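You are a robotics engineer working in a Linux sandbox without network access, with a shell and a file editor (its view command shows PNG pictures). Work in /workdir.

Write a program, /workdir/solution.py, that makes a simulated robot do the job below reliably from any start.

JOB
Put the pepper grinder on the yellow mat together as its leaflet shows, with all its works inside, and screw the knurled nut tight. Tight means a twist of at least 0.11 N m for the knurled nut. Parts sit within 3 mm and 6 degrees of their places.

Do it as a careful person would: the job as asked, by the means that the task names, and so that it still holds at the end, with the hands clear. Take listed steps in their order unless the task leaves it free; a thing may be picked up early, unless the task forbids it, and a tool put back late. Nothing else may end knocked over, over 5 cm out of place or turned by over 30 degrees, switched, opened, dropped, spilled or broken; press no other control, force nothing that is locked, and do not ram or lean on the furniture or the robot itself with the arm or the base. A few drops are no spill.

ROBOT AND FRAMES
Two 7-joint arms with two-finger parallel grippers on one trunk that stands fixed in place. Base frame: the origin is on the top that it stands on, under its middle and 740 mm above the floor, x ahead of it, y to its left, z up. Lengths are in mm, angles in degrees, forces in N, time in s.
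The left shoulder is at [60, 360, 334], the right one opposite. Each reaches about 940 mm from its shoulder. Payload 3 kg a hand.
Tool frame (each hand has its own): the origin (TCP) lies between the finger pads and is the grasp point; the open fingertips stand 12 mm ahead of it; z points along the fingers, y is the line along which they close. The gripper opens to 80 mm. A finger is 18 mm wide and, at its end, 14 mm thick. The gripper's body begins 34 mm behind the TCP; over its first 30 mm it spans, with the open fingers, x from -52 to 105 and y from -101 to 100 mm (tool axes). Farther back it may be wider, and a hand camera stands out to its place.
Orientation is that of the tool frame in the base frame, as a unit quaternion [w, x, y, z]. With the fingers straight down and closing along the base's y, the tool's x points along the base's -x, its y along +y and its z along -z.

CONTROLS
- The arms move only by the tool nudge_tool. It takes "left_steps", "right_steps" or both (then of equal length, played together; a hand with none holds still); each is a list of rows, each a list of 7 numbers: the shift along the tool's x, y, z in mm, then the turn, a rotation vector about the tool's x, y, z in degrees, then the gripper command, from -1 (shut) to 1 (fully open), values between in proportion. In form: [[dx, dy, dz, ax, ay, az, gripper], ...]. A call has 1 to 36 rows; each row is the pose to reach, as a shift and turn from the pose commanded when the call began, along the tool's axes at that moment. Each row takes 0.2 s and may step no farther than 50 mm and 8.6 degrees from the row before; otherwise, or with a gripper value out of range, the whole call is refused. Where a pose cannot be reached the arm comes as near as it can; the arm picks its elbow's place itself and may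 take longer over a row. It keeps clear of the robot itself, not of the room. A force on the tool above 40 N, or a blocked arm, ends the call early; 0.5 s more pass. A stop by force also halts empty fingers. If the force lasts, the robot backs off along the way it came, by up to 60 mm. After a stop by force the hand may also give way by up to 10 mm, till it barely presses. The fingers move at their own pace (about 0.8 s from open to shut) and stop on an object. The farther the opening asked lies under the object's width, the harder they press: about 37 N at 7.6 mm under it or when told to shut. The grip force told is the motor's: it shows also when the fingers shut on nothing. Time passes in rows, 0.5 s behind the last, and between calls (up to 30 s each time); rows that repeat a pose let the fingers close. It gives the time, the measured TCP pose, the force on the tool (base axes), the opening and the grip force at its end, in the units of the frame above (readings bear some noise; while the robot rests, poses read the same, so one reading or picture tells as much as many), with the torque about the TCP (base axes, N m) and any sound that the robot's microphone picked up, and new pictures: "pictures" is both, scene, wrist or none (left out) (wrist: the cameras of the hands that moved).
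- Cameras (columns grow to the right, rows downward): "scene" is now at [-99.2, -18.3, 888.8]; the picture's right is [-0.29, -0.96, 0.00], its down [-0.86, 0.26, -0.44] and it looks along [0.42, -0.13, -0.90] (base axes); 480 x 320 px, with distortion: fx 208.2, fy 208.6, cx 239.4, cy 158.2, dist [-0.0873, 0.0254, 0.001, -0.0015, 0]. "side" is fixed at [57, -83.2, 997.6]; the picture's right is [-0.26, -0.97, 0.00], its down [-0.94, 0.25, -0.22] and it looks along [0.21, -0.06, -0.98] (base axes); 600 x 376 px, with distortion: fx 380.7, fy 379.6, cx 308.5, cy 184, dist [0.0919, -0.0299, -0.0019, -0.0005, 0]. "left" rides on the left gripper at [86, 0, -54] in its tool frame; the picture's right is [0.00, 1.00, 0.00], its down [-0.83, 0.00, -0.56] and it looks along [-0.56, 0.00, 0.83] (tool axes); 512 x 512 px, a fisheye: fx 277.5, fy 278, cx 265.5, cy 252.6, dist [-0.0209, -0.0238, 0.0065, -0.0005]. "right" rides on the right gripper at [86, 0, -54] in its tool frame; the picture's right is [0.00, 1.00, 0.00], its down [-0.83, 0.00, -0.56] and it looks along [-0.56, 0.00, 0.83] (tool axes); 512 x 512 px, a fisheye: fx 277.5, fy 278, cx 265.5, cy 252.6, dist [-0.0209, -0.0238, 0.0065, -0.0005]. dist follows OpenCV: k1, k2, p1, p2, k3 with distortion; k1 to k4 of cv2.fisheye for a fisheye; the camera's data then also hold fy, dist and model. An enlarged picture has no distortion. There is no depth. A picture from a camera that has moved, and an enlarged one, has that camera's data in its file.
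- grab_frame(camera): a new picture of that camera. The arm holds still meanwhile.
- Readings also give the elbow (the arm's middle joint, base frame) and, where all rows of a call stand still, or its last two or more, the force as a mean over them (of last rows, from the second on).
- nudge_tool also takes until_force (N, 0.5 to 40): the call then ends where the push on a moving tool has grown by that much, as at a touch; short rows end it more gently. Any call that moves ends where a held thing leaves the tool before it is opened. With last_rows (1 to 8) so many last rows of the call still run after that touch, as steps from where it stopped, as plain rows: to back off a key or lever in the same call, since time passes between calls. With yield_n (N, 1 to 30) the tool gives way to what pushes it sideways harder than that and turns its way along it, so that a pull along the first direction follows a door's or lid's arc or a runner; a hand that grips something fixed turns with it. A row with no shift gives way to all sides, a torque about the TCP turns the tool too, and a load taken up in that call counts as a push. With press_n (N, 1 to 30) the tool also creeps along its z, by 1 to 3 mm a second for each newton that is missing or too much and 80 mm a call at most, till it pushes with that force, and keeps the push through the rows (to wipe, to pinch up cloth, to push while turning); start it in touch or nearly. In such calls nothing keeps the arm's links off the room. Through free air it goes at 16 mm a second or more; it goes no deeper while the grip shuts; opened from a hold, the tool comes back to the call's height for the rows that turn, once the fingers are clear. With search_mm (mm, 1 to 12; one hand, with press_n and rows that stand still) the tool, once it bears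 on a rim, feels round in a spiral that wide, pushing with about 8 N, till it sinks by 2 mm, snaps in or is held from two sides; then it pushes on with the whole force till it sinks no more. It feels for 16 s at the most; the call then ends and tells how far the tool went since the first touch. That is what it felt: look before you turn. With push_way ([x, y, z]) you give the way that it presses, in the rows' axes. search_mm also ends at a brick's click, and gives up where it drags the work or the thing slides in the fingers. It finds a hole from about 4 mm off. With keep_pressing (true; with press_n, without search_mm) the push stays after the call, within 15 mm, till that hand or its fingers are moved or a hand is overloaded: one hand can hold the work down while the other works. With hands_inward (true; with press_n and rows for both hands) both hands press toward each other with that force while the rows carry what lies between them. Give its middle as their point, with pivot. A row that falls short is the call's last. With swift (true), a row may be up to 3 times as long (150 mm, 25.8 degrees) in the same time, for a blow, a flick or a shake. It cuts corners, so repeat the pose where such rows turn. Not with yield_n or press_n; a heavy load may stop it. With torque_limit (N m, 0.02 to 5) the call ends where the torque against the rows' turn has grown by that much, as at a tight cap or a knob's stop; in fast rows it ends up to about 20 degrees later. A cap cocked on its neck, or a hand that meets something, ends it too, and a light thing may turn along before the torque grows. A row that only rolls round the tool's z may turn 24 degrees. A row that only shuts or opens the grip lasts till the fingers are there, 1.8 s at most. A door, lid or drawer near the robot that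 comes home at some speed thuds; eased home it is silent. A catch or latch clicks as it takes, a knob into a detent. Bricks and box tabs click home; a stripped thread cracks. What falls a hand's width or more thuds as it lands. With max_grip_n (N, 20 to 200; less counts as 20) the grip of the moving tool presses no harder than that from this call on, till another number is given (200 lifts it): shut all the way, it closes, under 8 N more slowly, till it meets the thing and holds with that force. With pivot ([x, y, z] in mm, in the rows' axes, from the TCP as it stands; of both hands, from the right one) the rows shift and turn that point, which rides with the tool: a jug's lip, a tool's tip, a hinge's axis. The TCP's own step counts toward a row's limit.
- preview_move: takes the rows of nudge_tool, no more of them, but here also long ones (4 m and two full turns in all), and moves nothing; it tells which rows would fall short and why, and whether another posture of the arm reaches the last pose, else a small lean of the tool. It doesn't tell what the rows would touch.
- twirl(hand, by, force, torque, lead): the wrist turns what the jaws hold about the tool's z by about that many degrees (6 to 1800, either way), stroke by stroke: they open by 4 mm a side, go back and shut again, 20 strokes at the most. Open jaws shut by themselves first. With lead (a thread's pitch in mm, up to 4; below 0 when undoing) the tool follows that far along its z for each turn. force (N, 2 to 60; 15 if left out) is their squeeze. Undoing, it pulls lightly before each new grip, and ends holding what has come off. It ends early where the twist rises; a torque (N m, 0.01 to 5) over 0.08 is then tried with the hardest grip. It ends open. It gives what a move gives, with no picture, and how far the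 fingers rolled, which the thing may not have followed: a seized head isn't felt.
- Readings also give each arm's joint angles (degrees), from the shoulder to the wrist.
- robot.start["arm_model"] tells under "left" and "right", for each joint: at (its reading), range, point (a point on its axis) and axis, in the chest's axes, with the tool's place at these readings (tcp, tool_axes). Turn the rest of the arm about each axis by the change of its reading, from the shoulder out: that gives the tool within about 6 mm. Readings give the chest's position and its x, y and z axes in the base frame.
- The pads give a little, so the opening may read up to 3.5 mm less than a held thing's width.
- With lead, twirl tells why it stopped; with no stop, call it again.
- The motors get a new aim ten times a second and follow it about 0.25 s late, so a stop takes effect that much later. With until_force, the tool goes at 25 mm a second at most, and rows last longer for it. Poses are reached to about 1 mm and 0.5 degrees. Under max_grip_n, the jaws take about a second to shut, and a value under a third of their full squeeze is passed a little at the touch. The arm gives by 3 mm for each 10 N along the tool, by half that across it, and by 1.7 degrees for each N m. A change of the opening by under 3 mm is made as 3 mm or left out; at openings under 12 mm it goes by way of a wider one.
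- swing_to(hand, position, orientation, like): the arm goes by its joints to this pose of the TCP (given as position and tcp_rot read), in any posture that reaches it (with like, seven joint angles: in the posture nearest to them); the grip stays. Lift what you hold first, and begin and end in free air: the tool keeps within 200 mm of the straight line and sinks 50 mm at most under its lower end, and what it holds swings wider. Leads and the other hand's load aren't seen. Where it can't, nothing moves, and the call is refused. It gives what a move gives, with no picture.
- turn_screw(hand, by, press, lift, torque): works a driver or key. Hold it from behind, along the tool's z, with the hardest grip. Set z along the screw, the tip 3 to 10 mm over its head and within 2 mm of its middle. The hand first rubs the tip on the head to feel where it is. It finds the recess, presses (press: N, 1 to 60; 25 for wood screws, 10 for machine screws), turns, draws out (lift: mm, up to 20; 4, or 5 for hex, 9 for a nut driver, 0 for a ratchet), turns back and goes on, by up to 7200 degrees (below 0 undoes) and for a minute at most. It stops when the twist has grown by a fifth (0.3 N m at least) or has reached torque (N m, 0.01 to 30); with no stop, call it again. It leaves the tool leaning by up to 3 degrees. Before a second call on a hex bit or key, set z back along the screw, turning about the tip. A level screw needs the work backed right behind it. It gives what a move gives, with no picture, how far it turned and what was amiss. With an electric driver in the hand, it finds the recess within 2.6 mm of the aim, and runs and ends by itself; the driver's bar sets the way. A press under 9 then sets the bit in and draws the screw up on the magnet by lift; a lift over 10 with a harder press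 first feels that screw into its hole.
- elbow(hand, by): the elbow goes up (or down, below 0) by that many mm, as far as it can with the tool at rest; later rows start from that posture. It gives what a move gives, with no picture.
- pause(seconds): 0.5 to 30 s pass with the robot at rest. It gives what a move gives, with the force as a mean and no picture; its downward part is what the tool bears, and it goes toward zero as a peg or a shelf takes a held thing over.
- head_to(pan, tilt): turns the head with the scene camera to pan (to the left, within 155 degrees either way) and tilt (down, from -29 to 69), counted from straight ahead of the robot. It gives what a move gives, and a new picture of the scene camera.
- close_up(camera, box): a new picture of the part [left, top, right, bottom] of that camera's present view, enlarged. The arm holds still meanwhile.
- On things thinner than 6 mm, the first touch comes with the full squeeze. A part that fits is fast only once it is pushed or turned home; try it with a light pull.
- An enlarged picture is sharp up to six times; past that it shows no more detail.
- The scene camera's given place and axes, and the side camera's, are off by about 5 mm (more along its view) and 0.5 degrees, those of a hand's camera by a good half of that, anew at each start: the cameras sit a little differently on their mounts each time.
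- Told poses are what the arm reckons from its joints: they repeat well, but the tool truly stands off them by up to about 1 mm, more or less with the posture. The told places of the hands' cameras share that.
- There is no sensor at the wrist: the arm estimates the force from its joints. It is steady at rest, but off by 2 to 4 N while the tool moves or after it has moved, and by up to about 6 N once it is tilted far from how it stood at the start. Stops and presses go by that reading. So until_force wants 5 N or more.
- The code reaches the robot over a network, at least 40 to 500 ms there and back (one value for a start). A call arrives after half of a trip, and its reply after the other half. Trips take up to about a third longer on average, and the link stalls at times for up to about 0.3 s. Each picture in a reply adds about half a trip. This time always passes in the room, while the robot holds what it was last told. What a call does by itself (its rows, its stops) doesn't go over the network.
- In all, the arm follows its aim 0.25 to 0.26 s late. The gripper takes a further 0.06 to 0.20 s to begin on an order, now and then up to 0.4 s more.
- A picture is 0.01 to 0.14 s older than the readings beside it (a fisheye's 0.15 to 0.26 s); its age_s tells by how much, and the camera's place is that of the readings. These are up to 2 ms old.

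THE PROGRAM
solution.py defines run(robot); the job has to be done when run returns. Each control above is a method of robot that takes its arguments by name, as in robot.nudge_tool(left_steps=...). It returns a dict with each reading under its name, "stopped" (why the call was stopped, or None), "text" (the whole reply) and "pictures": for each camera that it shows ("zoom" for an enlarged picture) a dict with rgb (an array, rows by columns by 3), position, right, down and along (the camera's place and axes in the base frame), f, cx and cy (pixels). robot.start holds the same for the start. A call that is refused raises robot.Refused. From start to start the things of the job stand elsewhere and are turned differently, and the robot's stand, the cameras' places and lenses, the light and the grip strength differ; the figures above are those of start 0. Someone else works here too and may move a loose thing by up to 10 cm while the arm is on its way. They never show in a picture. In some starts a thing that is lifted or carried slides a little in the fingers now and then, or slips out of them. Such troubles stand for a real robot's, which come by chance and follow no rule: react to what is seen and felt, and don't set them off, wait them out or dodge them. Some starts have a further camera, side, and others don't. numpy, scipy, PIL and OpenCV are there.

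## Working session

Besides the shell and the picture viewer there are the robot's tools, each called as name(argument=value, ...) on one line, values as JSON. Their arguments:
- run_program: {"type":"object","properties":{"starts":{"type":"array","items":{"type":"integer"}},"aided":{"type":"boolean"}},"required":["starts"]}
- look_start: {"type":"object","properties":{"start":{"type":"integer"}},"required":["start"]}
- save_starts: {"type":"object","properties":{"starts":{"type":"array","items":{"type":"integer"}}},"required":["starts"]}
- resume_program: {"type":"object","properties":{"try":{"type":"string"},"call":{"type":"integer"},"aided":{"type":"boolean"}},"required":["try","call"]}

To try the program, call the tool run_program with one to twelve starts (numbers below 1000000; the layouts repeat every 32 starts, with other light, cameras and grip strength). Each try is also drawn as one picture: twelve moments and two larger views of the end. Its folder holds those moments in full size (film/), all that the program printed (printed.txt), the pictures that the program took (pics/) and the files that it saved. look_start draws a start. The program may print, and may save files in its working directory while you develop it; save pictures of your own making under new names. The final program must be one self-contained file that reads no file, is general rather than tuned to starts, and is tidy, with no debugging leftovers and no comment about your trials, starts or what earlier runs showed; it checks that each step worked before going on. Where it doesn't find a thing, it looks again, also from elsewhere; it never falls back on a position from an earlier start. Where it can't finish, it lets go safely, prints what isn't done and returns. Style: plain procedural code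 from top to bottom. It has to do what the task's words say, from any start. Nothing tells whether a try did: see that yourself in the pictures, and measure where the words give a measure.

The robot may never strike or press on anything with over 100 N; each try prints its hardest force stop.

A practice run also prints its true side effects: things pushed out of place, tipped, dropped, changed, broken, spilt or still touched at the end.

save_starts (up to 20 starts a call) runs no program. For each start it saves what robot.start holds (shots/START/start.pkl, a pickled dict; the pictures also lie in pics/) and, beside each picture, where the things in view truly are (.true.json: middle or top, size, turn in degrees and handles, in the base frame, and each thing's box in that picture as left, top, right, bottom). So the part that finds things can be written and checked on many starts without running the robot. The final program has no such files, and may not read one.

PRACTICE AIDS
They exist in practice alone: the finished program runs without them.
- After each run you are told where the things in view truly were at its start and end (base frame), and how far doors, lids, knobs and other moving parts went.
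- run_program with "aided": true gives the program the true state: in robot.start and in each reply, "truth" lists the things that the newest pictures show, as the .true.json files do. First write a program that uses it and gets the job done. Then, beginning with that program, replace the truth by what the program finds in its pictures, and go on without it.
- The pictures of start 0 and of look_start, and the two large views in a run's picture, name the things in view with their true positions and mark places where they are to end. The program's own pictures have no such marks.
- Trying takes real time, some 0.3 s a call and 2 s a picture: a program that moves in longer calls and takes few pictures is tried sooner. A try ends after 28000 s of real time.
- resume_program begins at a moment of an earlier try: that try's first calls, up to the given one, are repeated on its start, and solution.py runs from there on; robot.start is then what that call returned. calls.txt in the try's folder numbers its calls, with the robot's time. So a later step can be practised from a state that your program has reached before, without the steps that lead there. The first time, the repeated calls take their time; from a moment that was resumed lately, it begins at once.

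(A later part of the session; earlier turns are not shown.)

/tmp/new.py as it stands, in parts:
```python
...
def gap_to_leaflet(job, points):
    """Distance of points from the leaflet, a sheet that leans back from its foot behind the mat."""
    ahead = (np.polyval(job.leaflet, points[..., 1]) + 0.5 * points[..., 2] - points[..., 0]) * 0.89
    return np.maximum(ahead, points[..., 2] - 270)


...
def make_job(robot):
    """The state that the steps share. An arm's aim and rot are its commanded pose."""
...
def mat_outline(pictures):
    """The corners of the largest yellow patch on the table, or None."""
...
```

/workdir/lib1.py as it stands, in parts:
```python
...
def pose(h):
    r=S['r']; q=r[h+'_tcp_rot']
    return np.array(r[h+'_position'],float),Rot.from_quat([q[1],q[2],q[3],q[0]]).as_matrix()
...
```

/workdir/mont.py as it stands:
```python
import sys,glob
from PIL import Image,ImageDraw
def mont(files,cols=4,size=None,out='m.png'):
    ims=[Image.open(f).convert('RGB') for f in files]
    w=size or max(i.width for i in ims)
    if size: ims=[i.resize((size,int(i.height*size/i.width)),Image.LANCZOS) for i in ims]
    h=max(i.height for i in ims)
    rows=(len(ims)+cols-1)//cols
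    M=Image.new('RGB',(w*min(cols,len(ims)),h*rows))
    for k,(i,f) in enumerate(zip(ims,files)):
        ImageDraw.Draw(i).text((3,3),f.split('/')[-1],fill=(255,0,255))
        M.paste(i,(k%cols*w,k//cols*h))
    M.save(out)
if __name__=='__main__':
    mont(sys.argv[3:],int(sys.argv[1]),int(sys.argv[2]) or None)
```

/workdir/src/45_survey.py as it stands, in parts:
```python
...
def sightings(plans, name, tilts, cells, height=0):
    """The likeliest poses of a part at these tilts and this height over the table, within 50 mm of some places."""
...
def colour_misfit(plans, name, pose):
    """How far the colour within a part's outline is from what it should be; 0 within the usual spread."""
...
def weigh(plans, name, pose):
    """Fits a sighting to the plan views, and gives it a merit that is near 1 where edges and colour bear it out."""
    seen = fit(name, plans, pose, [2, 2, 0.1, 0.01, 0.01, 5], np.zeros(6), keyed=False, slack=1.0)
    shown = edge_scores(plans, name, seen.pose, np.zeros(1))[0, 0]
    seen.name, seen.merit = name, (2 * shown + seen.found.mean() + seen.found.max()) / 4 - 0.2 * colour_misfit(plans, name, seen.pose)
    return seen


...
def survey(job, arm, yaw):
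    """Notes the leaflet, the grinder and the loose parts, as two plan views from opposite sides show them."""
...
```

View /workdir/runs/072_start38/film.png

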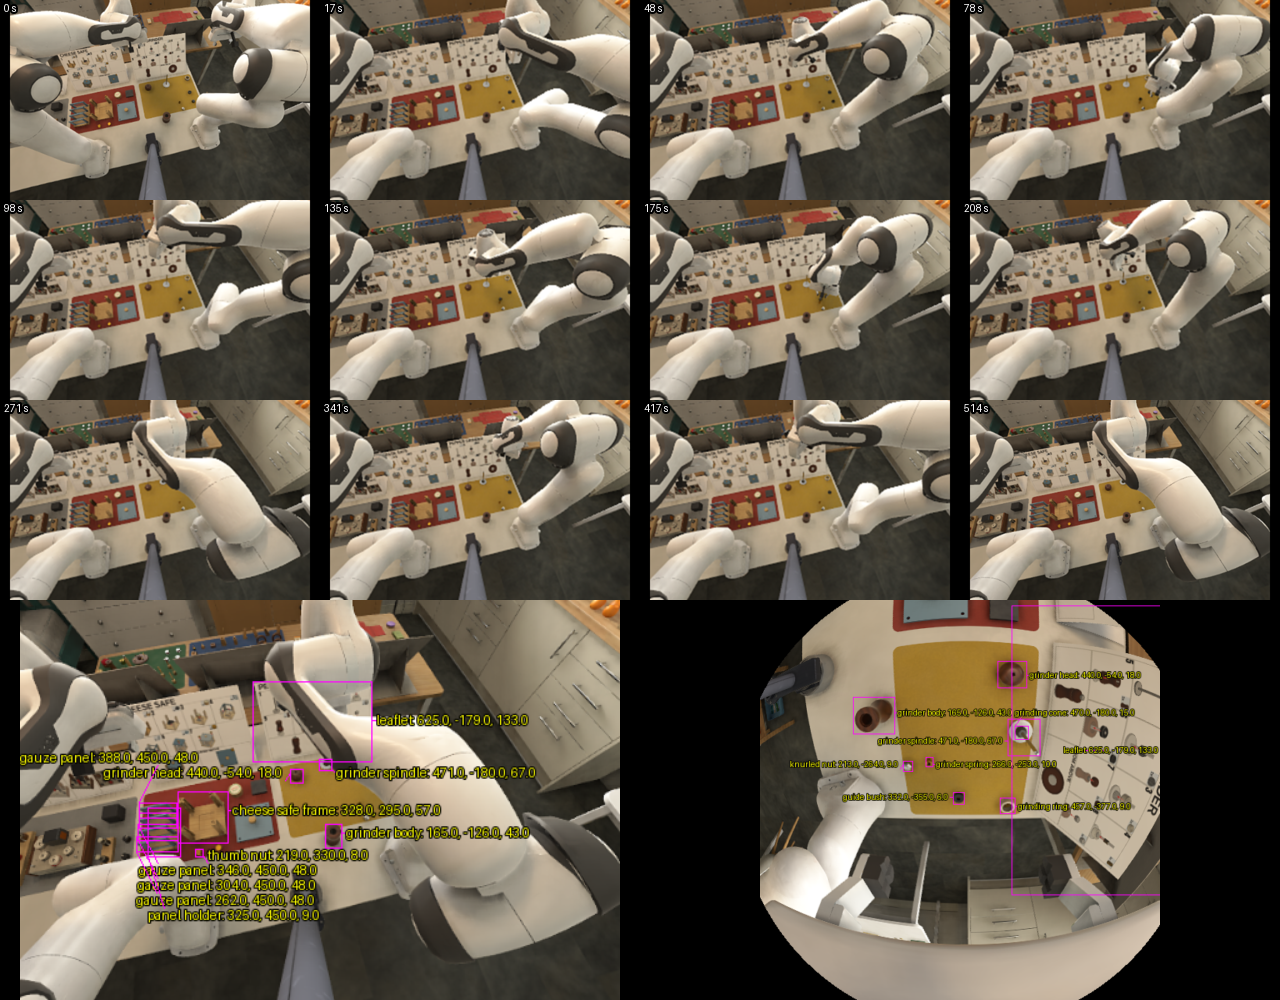

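```bash
cd /workdir && cmp solution.py old/final_v5.py && echo same && cat /tmp/mem.py && cat src/45_survey.py && cat runs/072_start38/printed.txt
```

```text
same
import sys,glob,json,pickle,resource,time,importlib.util,numpy as np
from PIL import Image
from types import SimpleNamespace as NS
sp=importlib.util.spec_from_file_location('s',sys.argv[1]); S=importlib.util.module_from_spec(sp); sp.loader.exec_module(S)
run=sys.argv[2]
rss=lambda: resource.getrusage(0).ru_maxrss//1024
st=pickle.load(open('/workdir/shots/1/start.pkl','rb')); print('base',rss(),st['pictures']['right']['rgb'].dtype,st['arm_model']['right']['range'][6])
def load(f):
    d=json.load(open(f[:-3]+'json')); d['rgb']=np.array(Image.open(f).convert('RGB')); return d
files=[f for f in sorted(glob.glob(f'/workdir/runs/{run}/pics/*.png')) if '000_' not in f][:21]
job=S.make_job(NS(start=st)); arm=job.arms['right']
job.mat=S.mat_outline([load(files[0])]); job.leaflet=[job.mat[:,0].max()+15]
it=iter(files[1:21]*2)
job.robot=NS(grab_frame=lambda **k:dict(pictures=dict(right=load(next(it)))),close_up=lambda **k:dict(pictures=dict(zoom=load(next(it)))))
S.go_above=lambda *a:True
for k in range(2):
    t=time.process_time(); S.look_round(job,arm); print('peak',rss(),'cpu %.1f'%(time.process_time()-t))
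np.set_printoptions(precision=2,suppress=True)
for n,p in sorted(job.places.items()): print(n,p)
print(job.leaflet)
# ---------------------------------------------------------------- looking round the table

def plan_view(arm, whole, tiles, area):
    """An area of the table as seen straight down from where a camera is, pieced together from its pictures."""
    camera = SimpleNamespace(position=np.array(whole["position"]), axes=np.array([whole["right"], whole["down"], whole["along"]]))
    eye, axes = mounted(camera, arm.mount)
    ground = np.stack(np.meshgrid(*(np.arange(low + 2, high, 4.0) for low, high in area.T), [0.0], indexing="ij"), -1)[:, :, 0]
    spread = lambda pixels: cv2.resize(pixels.astype(np.float32), None, fx=8, fy=8)
    plan = cv2.remap(whole["rgb"], spread(fisheye_pixels(whole, eye, axes, ground)), None, cv2.INTER_LINEAR).astype(np.float32)
    for tile in sorted(tiles, key=lambda tile: tile.f):
        pixels = project(tile, arm.mount, ground)
        inset = np.minimum(pixels, 511 - pixels).min(2)
        if (inset > 0).any():
            piece = cv2.remap(tile.rgb.astype(np.float32), spread(pixels), None, cv2.INTER_LINEAR)
            piece *= np.median((plan[4::8, 4::8][inset > 0] + 1) / (piece[4::8, 4::8][inset > 0] + 1), axis=0)
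            piece -= plan
            piece *= np.clip(spread(inset) / 12, 0, 1)[..., None]
            plan += piece
    cy, cx = (eye[:2] - area[0]) * 2 - 0.5
    return dict(rgb=plan, f=2 * eye[2], cx=cx, cy=cy, position=eye, right=[0, 1, 0], down=[1, 0, 0], along=-UP)


def halved(picture):
    return cv2.resize(picture, None, fx=0.5, fy=0.5, interpolation=cv2.INTER_AREA)


def align_plans(plans):
    """Shifts two plan views, taken from opposite sides, so that the table itself coincides in them."""
    first, second = (halved(np.log(plan.rgb[..., 0] + 20) - np.log(plan.rgb[..., 2] + 20)) for plan in plans)
    shift = np.array(cv2.minMaxLoc(cv2.matchTemplate(second, first[90:-90, 90:-90], cv2.TM_CCOEFF_NORMED)[74:-74, 74:-74])[3]) - 16
    plans[0].centre, plans[1].centre = plans[0].centre - shift, plans[1].centre + shift


def prepare_plan(job, plan):
    """Adds the mat's colour, and maps (1 mm a pixel) of what is unexplained and of the edges in eight directions."""
    (left, top), (right, bottom) = np.sort(project(plan, np.zeros(6), np.insert(job.mat, 2, 0, axis=1)), axis=0)[1:3].astype(int)
    plan.mat_colour = np.median(plan.rgb[top:bottom:8, left:right:8], axis=(0, 1))
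    du, dv = plan.slopes
    uu, uv, vv = (halved(np.einsum("ijk,ijk->ij", a, b)) for a, b in ((du, du), (du, dv), (dv, dv)))
    across = [np.sqrt(np.abs(uu * c * c + 2 * uv * c * s + vv * s * s)) for c, s, _ in circle(1, 0, 16)[:8].astype(np.float32)]
    clear = [np.clip((across[k] - 1.2 * across[k - 4] - 2) / 6, 0, 1) for k in range(8)]
    plan.edges = np.array([cv2.dilate(layer, np.ones((3, 3))) for layer in clear])
    plan.unexplained = np.ones(uu.shape, np.uint8)


def find_leaflet(job, plans):
    """Notes the leaflet's foot, the first long straight edge behind the mat, as x by y."""
    middle, along = job.mat[:, 1].mean(), np.arange(-160, 161, 4.0)
    x, slope = np.meshgrid(job.mat[:, 0].max() + np.arange(14, 80), np.arange(-0.12, 0.121, 0.005))
    lines = np.stack(np.broadcast_arrays(x[..., None] + slope[..., None] * along, middle + along, 0.0), -1)
    pixels = [np.clip(project(plan, np.zeros(6), lines) / 2, 0, np.array(plan.unexplained.shape[::-1]) - 1).astype(int) for plan in plans]
    score = np.mean([plan.edges[4][at[..., 1], at[..., 0]].mean(2) for plan, at in zip(plans, pixels)], axis=0)
    clear = score > max(0.6, 0.85 * score.max())
    if clear.any():
        first = clear & (x < x[clear].min() + 4)
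        job.leaflet = [slope[first].mean(), x[first].mean() - slope[first].mean() * middle - 3]


def outlines(plan, name, pose):
    """Convex polygons that cover a part in a plan view."""
    profiles = [SHAPES[name]["profile"]]
    if name == "spindle":
        profiles = [[(FOOT_RADIUS, 0), (FOOT_RADIUS, FOOT_HEIGHT)], [(4, 0), (4, TIP)]]
    to_pixels = lambda points: project(plan, np.zeros(6), points @ turn_of(pose[3:]).T + pose[:3])
    return [silhouette(profile, to_pixels)[2] for profile in profiles]


def explain(plans, name, pose):
    """Takes a part that has been found out of the search for the others."""
    for plan in plans:
        for outline in outlines(plan, name, pose):
            cv2.fillConvexPoly(plan.unexplained, np.round(outline / 2).astype(np.int32), 0)
            cv2.polylines(plan.unexplained, [np.round(outline / 2).astype(np.int32)], True, 0, 4)
        plan.edges *= plan.unexplained


def resting_pose(name, place, tilt, yaw, height):
    """The pose of a part that rests at a tilt, with its top toward yaw and its middle over place."""
    pose = pose_of(np.zeros(3), spin(yaw) @ turn_of([0, tilt, 0]))
    middle = turn_of(pose[3:])[:2, 2] * size_of(name)[1] / 2
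    profile = np.array(SHAPES[name]["profile"] + [(FOOT_RADIUS, 0)] * (name == "spindle"))
    pose[:3] = *(place[:2] - middle), MAT + height + (profile @ [np.sin(np.radians(tilt)), -np.cos(np.radians(tilt))]).max()
    return pose


def edge_scores(plans, name, pose, steps):
    """The share of a part's unhidden edges that the plan views show, for the pose shifted by all these steps in x and y."""
    shown, unhidden, count = 0, 0, 0
    for plan in plans:
        points, normals = (column[::2] for column in edges(name, pose, plan, np.zeros(6), False))
        points = points @ turn_of(pose[3:]).T + pose[:3]
        gain = plan.position[2] / (plan.position[2] - points[:, 2])
        pixels = (project(plan, np.zeros(6), points)[..., None] / 2 + gain[:, None, None] * steps + 0.25).astype(int)
        rows, columns = (np.clip(pixels[:, 1 - k], 0, plan.unexplained.shape[k] - 1) for k in (0, 1))
        direction = np.round(heading(normals.T) / 22.5).astype(int) % 8
        shown = shown + plan.edges[direction[:, None, None], rows[:, :, None], columns[:, None]].sum(0)
        unhidden = unhidden + plan.unexplained[rows[:, :, None], columns[:, None]].sum(0)
        count += len(points)
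    return shown / (0.8 * unhidden + 0.2 * count + 1e-6)


def sightings(plans, name, tilts, cells, height=0):
    """The likeliest poses of a part at these tilts and this height over the table, within 50 mm of some places."""
    steps, found = np.arange(-50, 51, 2.0), []
    for tilt in tilts:
        turn = 180 if len(SHAPES[name]["rests"]) == 2 and name != "spindle" else 360
        for yaw in np.arange(0, turn, min(15, 450 / size_of(name)[1]) if tilt % 180 else 360):
            for cell in cells:
                scores = edge_scores(plans, name, resting_pose(name, cell, tilt, yaw, height), steps)
                best = np.unravel_index(scores.argmax(), scores.shape)
                found.append((scores[best], cell + steps[list(best)], tilt, yaw))
    chosen = []
    for _, place, tilt, yaw in sorted(found, key=lambda sighting: -sighting[0]):
        alike = [other for other in chosen if np.linalg.norm(other[0] - place) < 25]
        if len(chosen) < 8 and len(alike) < 4 and all(other[1] != tilt or abs((other[2] - yaw + 180) % 360 - 180) > 40 for other in alike):
            chosen.append((place, tilt, yaw))
    return [resting_pose(name, *sighting, height) for sighting in chosen]


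def colour_misfit(plans, name, pose):
    """How far the colour within a part's outline is from what it should be; 0 within the usual spread."""
    ratios = []
    for plan in plans:
        inside = cv2.fillConvexPoly(np.zeros_like(plan.unexplained), np.round(outlines(plan, name, pose)[0] / 2).astype(np.int32), 1)
        ratios.append((plan.rgb[::2, ::2][cv2.erode(inside, np.ones((3, 3))) & plan.unexplained > 0] + 10) / (plan.mat_colour + 10))
    red, green, blue = np.log(np.median(np.vstack(ratios + [np.ones(3)]), axis=0))
    off = np.abs(np.array([green, red - green, blue - green]) - SHAPES[name]["colour"])
    return np.maximum(off / [0.35, 0.12, 0.4] - 1, 0).sum()


def weigh(plans, name, pose):
    """Fits a sighting to the plan views, and gives it a merit that is near 1 where edges and colour bear it out."""
    seen = fit(name, plans, pose, [2, 2, 0.1, 0.01, 0.01, 5], np.zeros(6), keyed=False, slack=1.0)
    shown = edge_scores(plans, name, seen.pose, np.zeros(1))[0, 0]
    seen.name, seen.merit = name, (2 * shown + seen.found.mean() + seen.found.max()) / 4 - 0.2 * colour_misfit(plans, name, seen.pose)
    return seen


def middle_of(name, pose):
    return pose[:3] + turn_of(pose[3:])[:, 2] * size_of(name)[1] / 2


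def best_rest(plans, seen):
    """Compares a sighting with the part's other ways to rest in that place. The more edges one accounts for, the better."""
    rivals = sightings(plans, seen.name, SHAPES[seen.name]["rests"], [middle_of(seen.name, seen.pose)[:2]])
    edge_count = lambda pose: np.mean([len(edges(seen.name, pose, plan, np.zeros(6), False)[0]) for plan in plans])
    return max([seen] + [weigh(plans, seen.name, pose) for pose in rivals], key=lambda seen: seen.merit + edge_count(seen.pose) / 700)


def is_possible(job, seen):
    """A part can't be where another is, nor on the leaflet, whose drawings look much like it.

    Among other people's things beside the mat, it has to be plain to see.
    """
    middle = middle_of(seen.name, seen.pose)
    apart = all(np.linalg.norm((middle_of(name, pose) - middle)[:2]) > 12 for name, pose in job.places.items())
    beside = abs(middle[1] - job.mat[:, 1].mean()) > np.ptp(job.mat[:, 1]) / 2 + 45
    return apart and gap_to_leaflet(job, middle) > -8 and (seen.merit > PLAIN or not beside)


def find_loose_parts(job, plans, cells):
    """Notes the loose parts that the plan views show: first those that stand clear, then toppled, half hidden and leaning ones."""
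    loose = [name for name in SHAPES if name not in job.done or len(job.done) == 1]
    for lie, least in (("on end", 0.72), ("on end", 0.66), ("at rest", 0.58), ("leaning", 0.62)):
        sighted = []
        for name in (name for name in loose if name not in job.places):
            rests = SHAPES[name]["rests"]
            tilts = {"on end": {0, 180} & set(rests), "at rest": rests, "leaning": range(20, max(rests), 20)}[lie]
            sighted += [weigh(plans, name, pose) for pose in sightings(plans, name, tilts, cells)]
        for seen in sorted((seen for seen in sighted if seen.merit > least), key=lambda seen: -seen.merit):
            if seen.name not in job.places and is_possible(job, seen) and weigh(plans, seen.name, seen.pose).merit > least:
                job.places[seen.name] = best_rest(plans, seen).pose
                print('DBG found', seen.name, lie, job.places[seen.name], round(seen.merit, 2))
                explain(plans, seen.name, job.places[seen.name])


def find_grinder(job, plans, cells):
    """Notes where the spindle stands with the parts that are on it, going by the topmost large one."""
    name = [name for name in job.done if name in ("spindle", "body", "head")][-1]
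    sighted = [weigh(plans, name, pose) for pose in sightings(plans, name, [0], cells, SEAT.get(name, 0))]
    seen = max(sighted, key=lambda seen: seen.merit)
    print('DBG grinder', name, seen.pose, round(seen.merit, 2))
    if seen.merit > 0.5:
        move_grinder(job, np.array([*seen.pose[:2], MAT, 0, 0, job.spindle_yaw]))
        for name in job.done:
            explain(plans, name, job.places[name])


def plan_from(job, arm, yaw):
    """A plan view of the mat and what is around it, from high above, looking along yaw."""
    middle = np.append(job.mat.mean(0).round(), 0)
    if not go_above(job, arm, yaw):
        raise Retry("the hand can't get above the mat")
    whole = job.robot.grab_frame(camera=arm.name)["pictures"][arm.name]
    tile = np.column_stack([CORNERS * [90, 110], np.zeros(4)])
    tiles = [close_look(job, arm, middle + [x, y, 0] + tile) for x in (-230, -50, 130) for y in (-220, 0, 220)]
    return plan_view(arm, whole, tiles, middle[:2] + [[-340, -400], [260, 400]])


def survey(job, arm, yaw):
    """Notes the leaflet, the grinder and the loose parts, as two plan views from opposite sides show them."""
    cells = [job.mat.mean(0) + [x, y] for x in range(-280, 221, 100) for y in range(-300, 301, 100)]
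    plans = [make_view(picture) for picture in (plan_from(job, arm, yaw), plan_from(job, arm, yaw - 180))]
    align_plans(plans)
    for plan in plans:
        prepare_plan(job, plan)
    find_leaflet(job, plans)
    if len(job.done) > 1:
        find_grinder(job, plans, cells)
    find_loose_parts(job, plans, cells)
    if len(job.done) == 1 and "spindle" in job.places:
        doubt = [1, 1, 0.1, 0.01, 0.01, 5]
        job.places["spindle"] = fit_any_yaw("spindle", plans, job.places["spindle"], doubt, np.zeros(6), slack=1.0).pose


def look_round(job, arm):
    """Finds anew where the grinder and the loose parts are; while one is missing, it looks again from other sides."""
    found = {}
    for _ in range(3):
        yaw, job.looks, job.places = (90, 45, 135)[job.looks % 3], job.looks + 1, {}
        survey(job, arm, yaw)
        job.places = found = {**found, **job.places}
        if len(found) == len(SHAPES):
            return
    if "spindle" not in found:
        raise GiveUp("the spindle is nowhere to be seen")


Looking round again: the cone is not where it was.
Looking round again: the cone slipped out of the fingers.
Looking round again: the fingers didn't shut on the spindle.
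Not finished: the spindle is nowhere to be seen. Not fitted: cone, ring, spring, body, bush, head, nut.
```

```bash
cd /workdir && python mont.py 5 320 runs/072_start60/pics/173_zoom.png runs/072_start60/pics/179_zoom.png runs/072_start60/pics/194_zoom.png runs/072_start60/pics/195_zoom.png runs/072_start60/pics/229_zoom.png; cat runs/072_start60/printed.txt; ls src; wc -l solution.py
```

```text
The pepper grinder is put together and its nut is tight.
00_head.py
10_kin.py
20_move.py
30_fit.py
40_find.py
45_survey.py
50_hand.py
54_room.py
55_thread.py
60_nut.py
80_main.py
85_dbg.txt
86_stub.txt
90_test.py
91_creep.py
92_head.txt
92_res.py
93_res.py
94_head.txt
95_x.txt
96_data.txt
1748 solution.py
```

View /workdir/m.png

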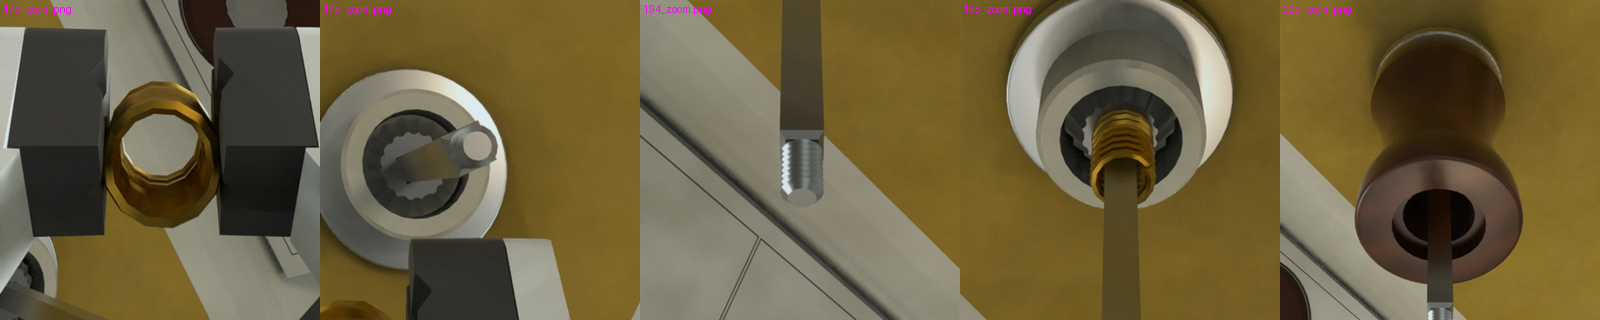

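```bash
cd /workdir && cat src/80_main.py; cat mk.sh final.sh; ls runs/072_start38 | head -20; cat runs/072_start38/calls.txt | cut -c1-200 | sed -n 1,400p | grep -v close_up | tail -120
```

```text
# ---------------------------------------------------------------- the job

def ready_spindle(job, arm):
    """Has the spindle stand where it can be worked on, as long as it can be moved. The bare spindle is measured."""
    bare = len(job.done) == 1
    for _ in range(4):
        spindle = job.places["spindle"]
        handy = "body" in job.done or handiness(job, arm, "spindle", spindle[None])[0] > (0 if bare else -25)
        if handy and tilt_of(spindle) < STANDING:
            return calibrate(job, arm) if bare else move_grinder(job, spindle)
        if take(job, arm, "spindle"):
            set_down(job, arm)
        else:
            clear_way_to(job, arm, "spindle")
    raise GiveUp("the spindle can't be brought to the mat")


def put_on(job, arm, name):
    """Takes a part from the table and puts it on the spindle. One that isn't on the table has to be there already."""
    if name in job.places:
        carry_to_spindle(job, arm, name)
        (start_nut if name == "nut" else thread)(job, arm)
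    elif name == "nut":
        return_to_nut(job, arm)
    elif not is_seated(job, arm, name, 12, 2 * IN_SIGHT):
        tip_grinder(job, arm, name)
        if not is_seated(job, arm, name, 12):
            raise GiveUp(f"the {name} is nowhere to be seen")


def fit_part(job, arm, name):
    """Brings a part to its place in the grinder, and sees that it is there."""
    put_on(job, arm, name)
    if name == "nut":
        return screw_nut(job, arm)
    if name in PRESSED:
        press_home(job, arm, name)
    if not is_seated(job, arm, name):
        raise Retry(f"the {name} is not in its place")


def work_on(job, arm, name):
    """Does the step for one part, anew from a look round whenever something turns out otherwise than expected."""
    job.in_vain, job.venturing = [], False
    for attempt in range(25):
        try:
            if arm.load is not None:
                set_down(job, arm)
            if attempt > 0 or name not in job.places:
                look_round(job, arm)
            ready_spindle(job, arm)
            fit_part(job, arm, name)
            job.done.append(name)
            return move_grinder(job, job.places["spindle"])
        except Retry as trouble:
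            print(f"Looking round again: {trouble}.")
    raise GiveUp(f"the {name} keeps going astray")


def lay_down(job, arm):
    """Lowers the load straight down till it meets something, and lets it go."""
    slide(job, arm, [*arm.aim[:2], 0], step=5, until_force=6)
    let_go(job, arm)


def rise(job, arm):
    leave(job, arm)
    slide(job, arm, [*arm.aim[:2], max(arm.aim[2], 300)], until_force=12)


def stand_clear(job, arm):
    """Puts down what the hand holds, if need be, and lifts the hand well away."""
    for step in (set_down, lay_down, rise):
        try:
            if step is rise or arm.load is not None:
                step(job, arm)
        except (GiveUp, Retry, job.robot.Refused) as trouble:
            print(f"While clearing away: {trouble}.")


def run(robot):
    job, arm = make_job(robot), None
    try:
        find_mat(job)
        arm = choose_arm(job)
        measure_mat(job, arm)
        for name in SEAT:
            work_on(job, arm, name)
        print("The pepper grinder is put together and its nut is tight.")
    except (GiveUp, robot.Refused) as reason:
        print(f"Not finished: {reason}. Not fitted: {', '.join(name for name in SHAPES if name not in job.done)}.")
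    if arm is not None:
        stand_clear(job, arm)
#!/bin/bash
cat src/[0-8]*.py src/85_dbg.txt "$@" > solution.py; python3 -m pyflakes solution.py 2>/dev/null | head; python3 -c "import ast;ast.parse(open('solution.py').read())"
#!/bin/bash
cat src/[0-8]*.py | grep -v DBG | sed -e :a -e '/^\n*$/{$d;N;ba' -e '}' > solution.py; python3 -c "import ast;ast.parse(open('solution.py').read())"; wc solution.py
calls.txt
film
film.png
pics
printed.txt
solution.py
5 11.7 s swing_to
6 11.9 s grab_frame
7 13.1 s nudge_tool
8 14.1 s swing_to
9 14.3 s grab_frame
19 19.1 s nudge_tool
20 24.0 s swing_to
21 24.2 s grab_frame
31 40.0 s swing_to
32 40.2 s preview_move
33 42.7 s nudge_tool
35 44.8 s nudge_tool
36 47.9 s swing_to
37 48.1 s preview_move
38 50.6 s nudge_tool
40 52.7 s nudge_tool
41 55.8 s swing_to
42 56.1 s preview_move
43 58.6 s nudge_tool
45 64.8 s nudge_tool
46 68.3 s swing_to
47 68.5 s preview_move
48 77.7 s nudge_tool
50 81.5 s nudge_tool
51 86.6 s nudge_tool
52 88.5 s swing_to
53 88.7 s grab_frame
63 93.4 s nudge_tool
64 98.2 s swing_to
65 98.4 s grab_frame
75 119.0 s swing_to
76 119.2 s preview_move
77 121.7 s nudge_tool
79 123.9 s nudge_tool
80 126.9 s swing_to
81 127.1 s preview_move
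82 129.6 s nudge_tool
84 131.7 s nudge_tool
85 134.8 s swing_to
86 135.0 s preview_move
87 137.6 s nudge_tool
89 143.3 s nudge_tool
90 147.1 s swing_to
91 147.4 s preview_move
92 156.1 s nudge_tool
94 160.0 s nudge_tool
95 166.3 s swing_to
96 166.5 s preview_move
97 175.1 s nudge_tool
99 177.1 s nudge_tool
100 179.6 s nudge_tool
101 181.1 s nudge_tool
102 182.7 s nudge_tool
103 185.4 s nudge_tool
105 188.3 s swing_to
106 188.5 s preview_move
107 191.2 s nudge_tool
108 192.2 s nudge_tool
110 194.6 s nudge_tool
113 199.8 s nudge_tool
114 200.9 s nudge_tool
115 203.3 s nudge_tool
116 204.4 s nudge_tool
117 206.3 s nudge_tool
118 208.2 s nudge_tool
119 211.4 s swing_to
120 211.6 s grab_frame
130 216.3 s nudge_tool
131 221.9 s swing_to
132 222.3 s grab_frame
142 256.3 s nudge_tool
143 260.9 s swing_to
144 261.1 s grab_frame
154 265.7 s nudge_tool
155 270.6 s swing_to
156 270.8 s grab_frame
166 306.5 s swing_to
167 306.8 s preview_move
168 313.4 s nudge_tool
170 315.6 s nudge_tool
171 316.9 s swing_to
172 317.1 s preview_move
173 322.9 s nudge_tool
175 325.0 s nudge_tool
176 326.4 s swing_to
177 326.6 s preview_move
178 332.3 s nudge_tool
180 334.5 s nudge_tool
181 338.7 s swing_to
182 338.9 s preview_move
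183 341.0 s nudge_tool
185 346.7 s nudge_tool
186 351.3 s swing_to
187 351.5 s preview_move
188 358.2 s nudge_tool
190 360.0 s nudge_tool
191 362.5 s nudge_tool
192 364.2 s nudge_tool
193 365.7 s nudge_tool
194 367.2 s nudge_tool
195 369.1 s nudge_tool
196 370.9 s nudge_tool
197 373.0 s swing_to
198 373.2 s grab_frame
208 377.8 s nudge_tool
209 382.7 s swing_to
210 382.9 s grab_frame
220 417.1 s nudge_tool
221 419.9 s swing_to
222 420.1 s grab_frame
232 425.1 s nudge_tool
233 430.7 s swing_to
234 430.9 s grab_frame
244 464.9 s nudge_tool
245 469.6 s swing_to
246 469.8 s grab_frame
256 474.4 s nudge_tool
257 479.3 s swing_to
258 479.6 s grab_frame
268 513.6 s nudge_tool
```

```bash
cd /workdir && cat src/[0-8]*.py src/85_dbg.txt > /tmp/dbg.py && cat > /tmp/s38.py <<'E'
import sys,glob,json,pickle,resource,time,importlib.util,numpy as np,cv2
from PIL import Image
from types import SimpleNamespace as NS
sp=importlib.util.spec_from_file_location('s',sys.argv[1]); S=importlib.util.module_from_spec(sp); sp.loader.exec_module(S)
run=sys.argv[2]; lo=int(sys.argv[3])
np.set_printoptions(precision=2,suppress=True)
st=pickle.load(open('/workdir/shots/1/start.pkl','rb'))
def load(f):
    d=json.load(open(f[:-3]+'json')); d['rgb']=np.array(Image.open(f).convert('RGB')); return d
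allf=sorted(glob.glob(f'/workdir/runs/{run}/pics/*.png'))
num=lambda f:int(f.split('/')[-1][:3])
files=[f for f in allf if num(f)>=lo][:20]
job=S.make_job(NS(start=st)); arm=job.arms['right']
job.mat=S.mat_outline([load([f for f in allf if num(f)>0][0])]); job.leaflet=[job.mat[:,0].max()+15]
it=iter(files)
job.robot=NS(grab_frame=lambda **k:dict(pictures=dict(right=load(next(it)))),close_up=lambda **k:dict(pictures=dict(zoom=load(next(it)))))
S.go_above=lambda *a:True
keep=[]
o=S.find_loose_parts
def f(job,plans,cells):
    keep.extend(plans)
    for k,p in enumerate(plans): Image.fromarray(np.clip(p.rgb,0,255).astype(np.uint8)).save(f'/tmp/plan_{lo}_{k}.png')
    ss=[S.weigh(plans,'spindle',pose) for pose in S.sightings(plans,'spindle',[0],cells)]
    for s in sorted(ss,key=lambda s:-s.merit)[:3]: print('  cand',s.pose,round(s.merit,2),s.found,S.colour_misfit(plans,'spindle',s.pose),S.gap_to_leaflet(job,s.pose[:3]))
    o(job,plans,cells)
S.find_loose_parts=f
job.places={}
S.survey(job,arm,90)
print(lo,job.mat,job.leaflet)
E
for lo in 142 168 227 253 278; do python /tmp/s38.py /tmp/dbg.py 072_start38 $lo > /tmp/o38_$lo.txt 2>&1 & done; wait; for lo in 142 168 227 253 278; do echo == $lo; cat /tmp/o38_$lo.txt; done; nproc
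```

```text
== 142
  cand [ 470.16 -180.64    0.3     0.     -0.      0.  ] 0.87 [0.79 0.72] 0.0 47.419348647161364
  cand [ 461.06 -377.98    0.3    -0.      0.     -0.1 ] 0.35 [0.19 0.29] 0.0 53.3542443184865
  cand [562.21 102.07   0.3    0.    -0.     0.09] 0.3 [0.27 0.19] 0.0 -31.412882952004075
142 [[ 204. -412.]
 [ 500. -412.]
 [ 500.   12.]
 [ 204.   12.]] [np.float64(0.012307692307692429), np.float64(525.5128205128206)]
== 168
  cand [ 470.18 -181.08    0.3    -0.     -0.      0.1 ] 0.81 [0.64 0.67] 0.05496503636779804 47.421089033156036
  cand [563.29 -70.96   0.3   -0.    -0.     0.  ] 0.31 [0.19 0.25] 0.0 -34.272582988954916
  cand [  56.24 -292.02    0.3     0.      0.     -0.18] 0.3 [0.26 0.27] 0.0 414.6474562678032
168 [[ 204. -412.]
 [ 500. -412.]
 [ 500.   12.]
 [ 204.   12.]] [np.float64(0.011969696969697092), np.float64(525.4848484848485)]
== 227
  cand [ 470.15 -180.38    0.3    -0.     -0.     -0.  ] 0.83 [0.71 0.69] 0.0 47.39213756292441
  cand [ 576.27 -264.11    0.3     0.     -0.     -0.  ] 0.36 [0.25 0.17] 0.0 -47.901132184478264
  cand [  55.76 -289.03    0.3    -0.      0.      0.18] 0.36 [0.31 0.31] 0.0 415.1081683788993
227 [[ 204. -412.]
 [ 500. -412.]
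 [ 500.   12.]
 [ 204.   12.]] [np.float64(0.011315789473684331), np.float64(525.2894736842105)]
== 253
  cand [ 470.06 -180.48    0.3     0.     -0.      0.01] 0.88 [0.8  0.72] 0.0 47.47560030447235
  cand [  58.5  -292.33    0.3    -0.     -0.     -0.24] 0.33 [0.3  0.25] 0.0 412.76924620567
  cand [ 469.03 -390.76    0.3     0.     -0.      0.03] 0.33 [0.1  0.31] 0.0 46.524238275084265
253 [[ 204. -412.]
 [ 500. -412.]
 [ 500.   12.]
 [ 204.   12.]] [np.float64(0.01000000000000012), np.float64(525.0555555555555)]
== 278
  cand [ 470.12 -180.4     0.3     0.     -0.      0.1 ] 0.8 [0.66 0.64] 0.054369914111503714 48.18059735685927
  cand [563.32 -70.98   0.3   -0.    -0.    -0.07] 0.32 [0.25 0.26] 0.0 -33.517234917939504
  cand [  56.18 -291.15    0.3     0.      0.     -0.19] 0.3 [0.23 0.25] 0.0 415.3304176843996
278 [[ 204. -412.]
 [ 500. -412.]
 [ 500.   12.]
 [ 204.   12.]] [np.float64(0.012790697674418728), np.float64(526.4186046511628)]
2
```

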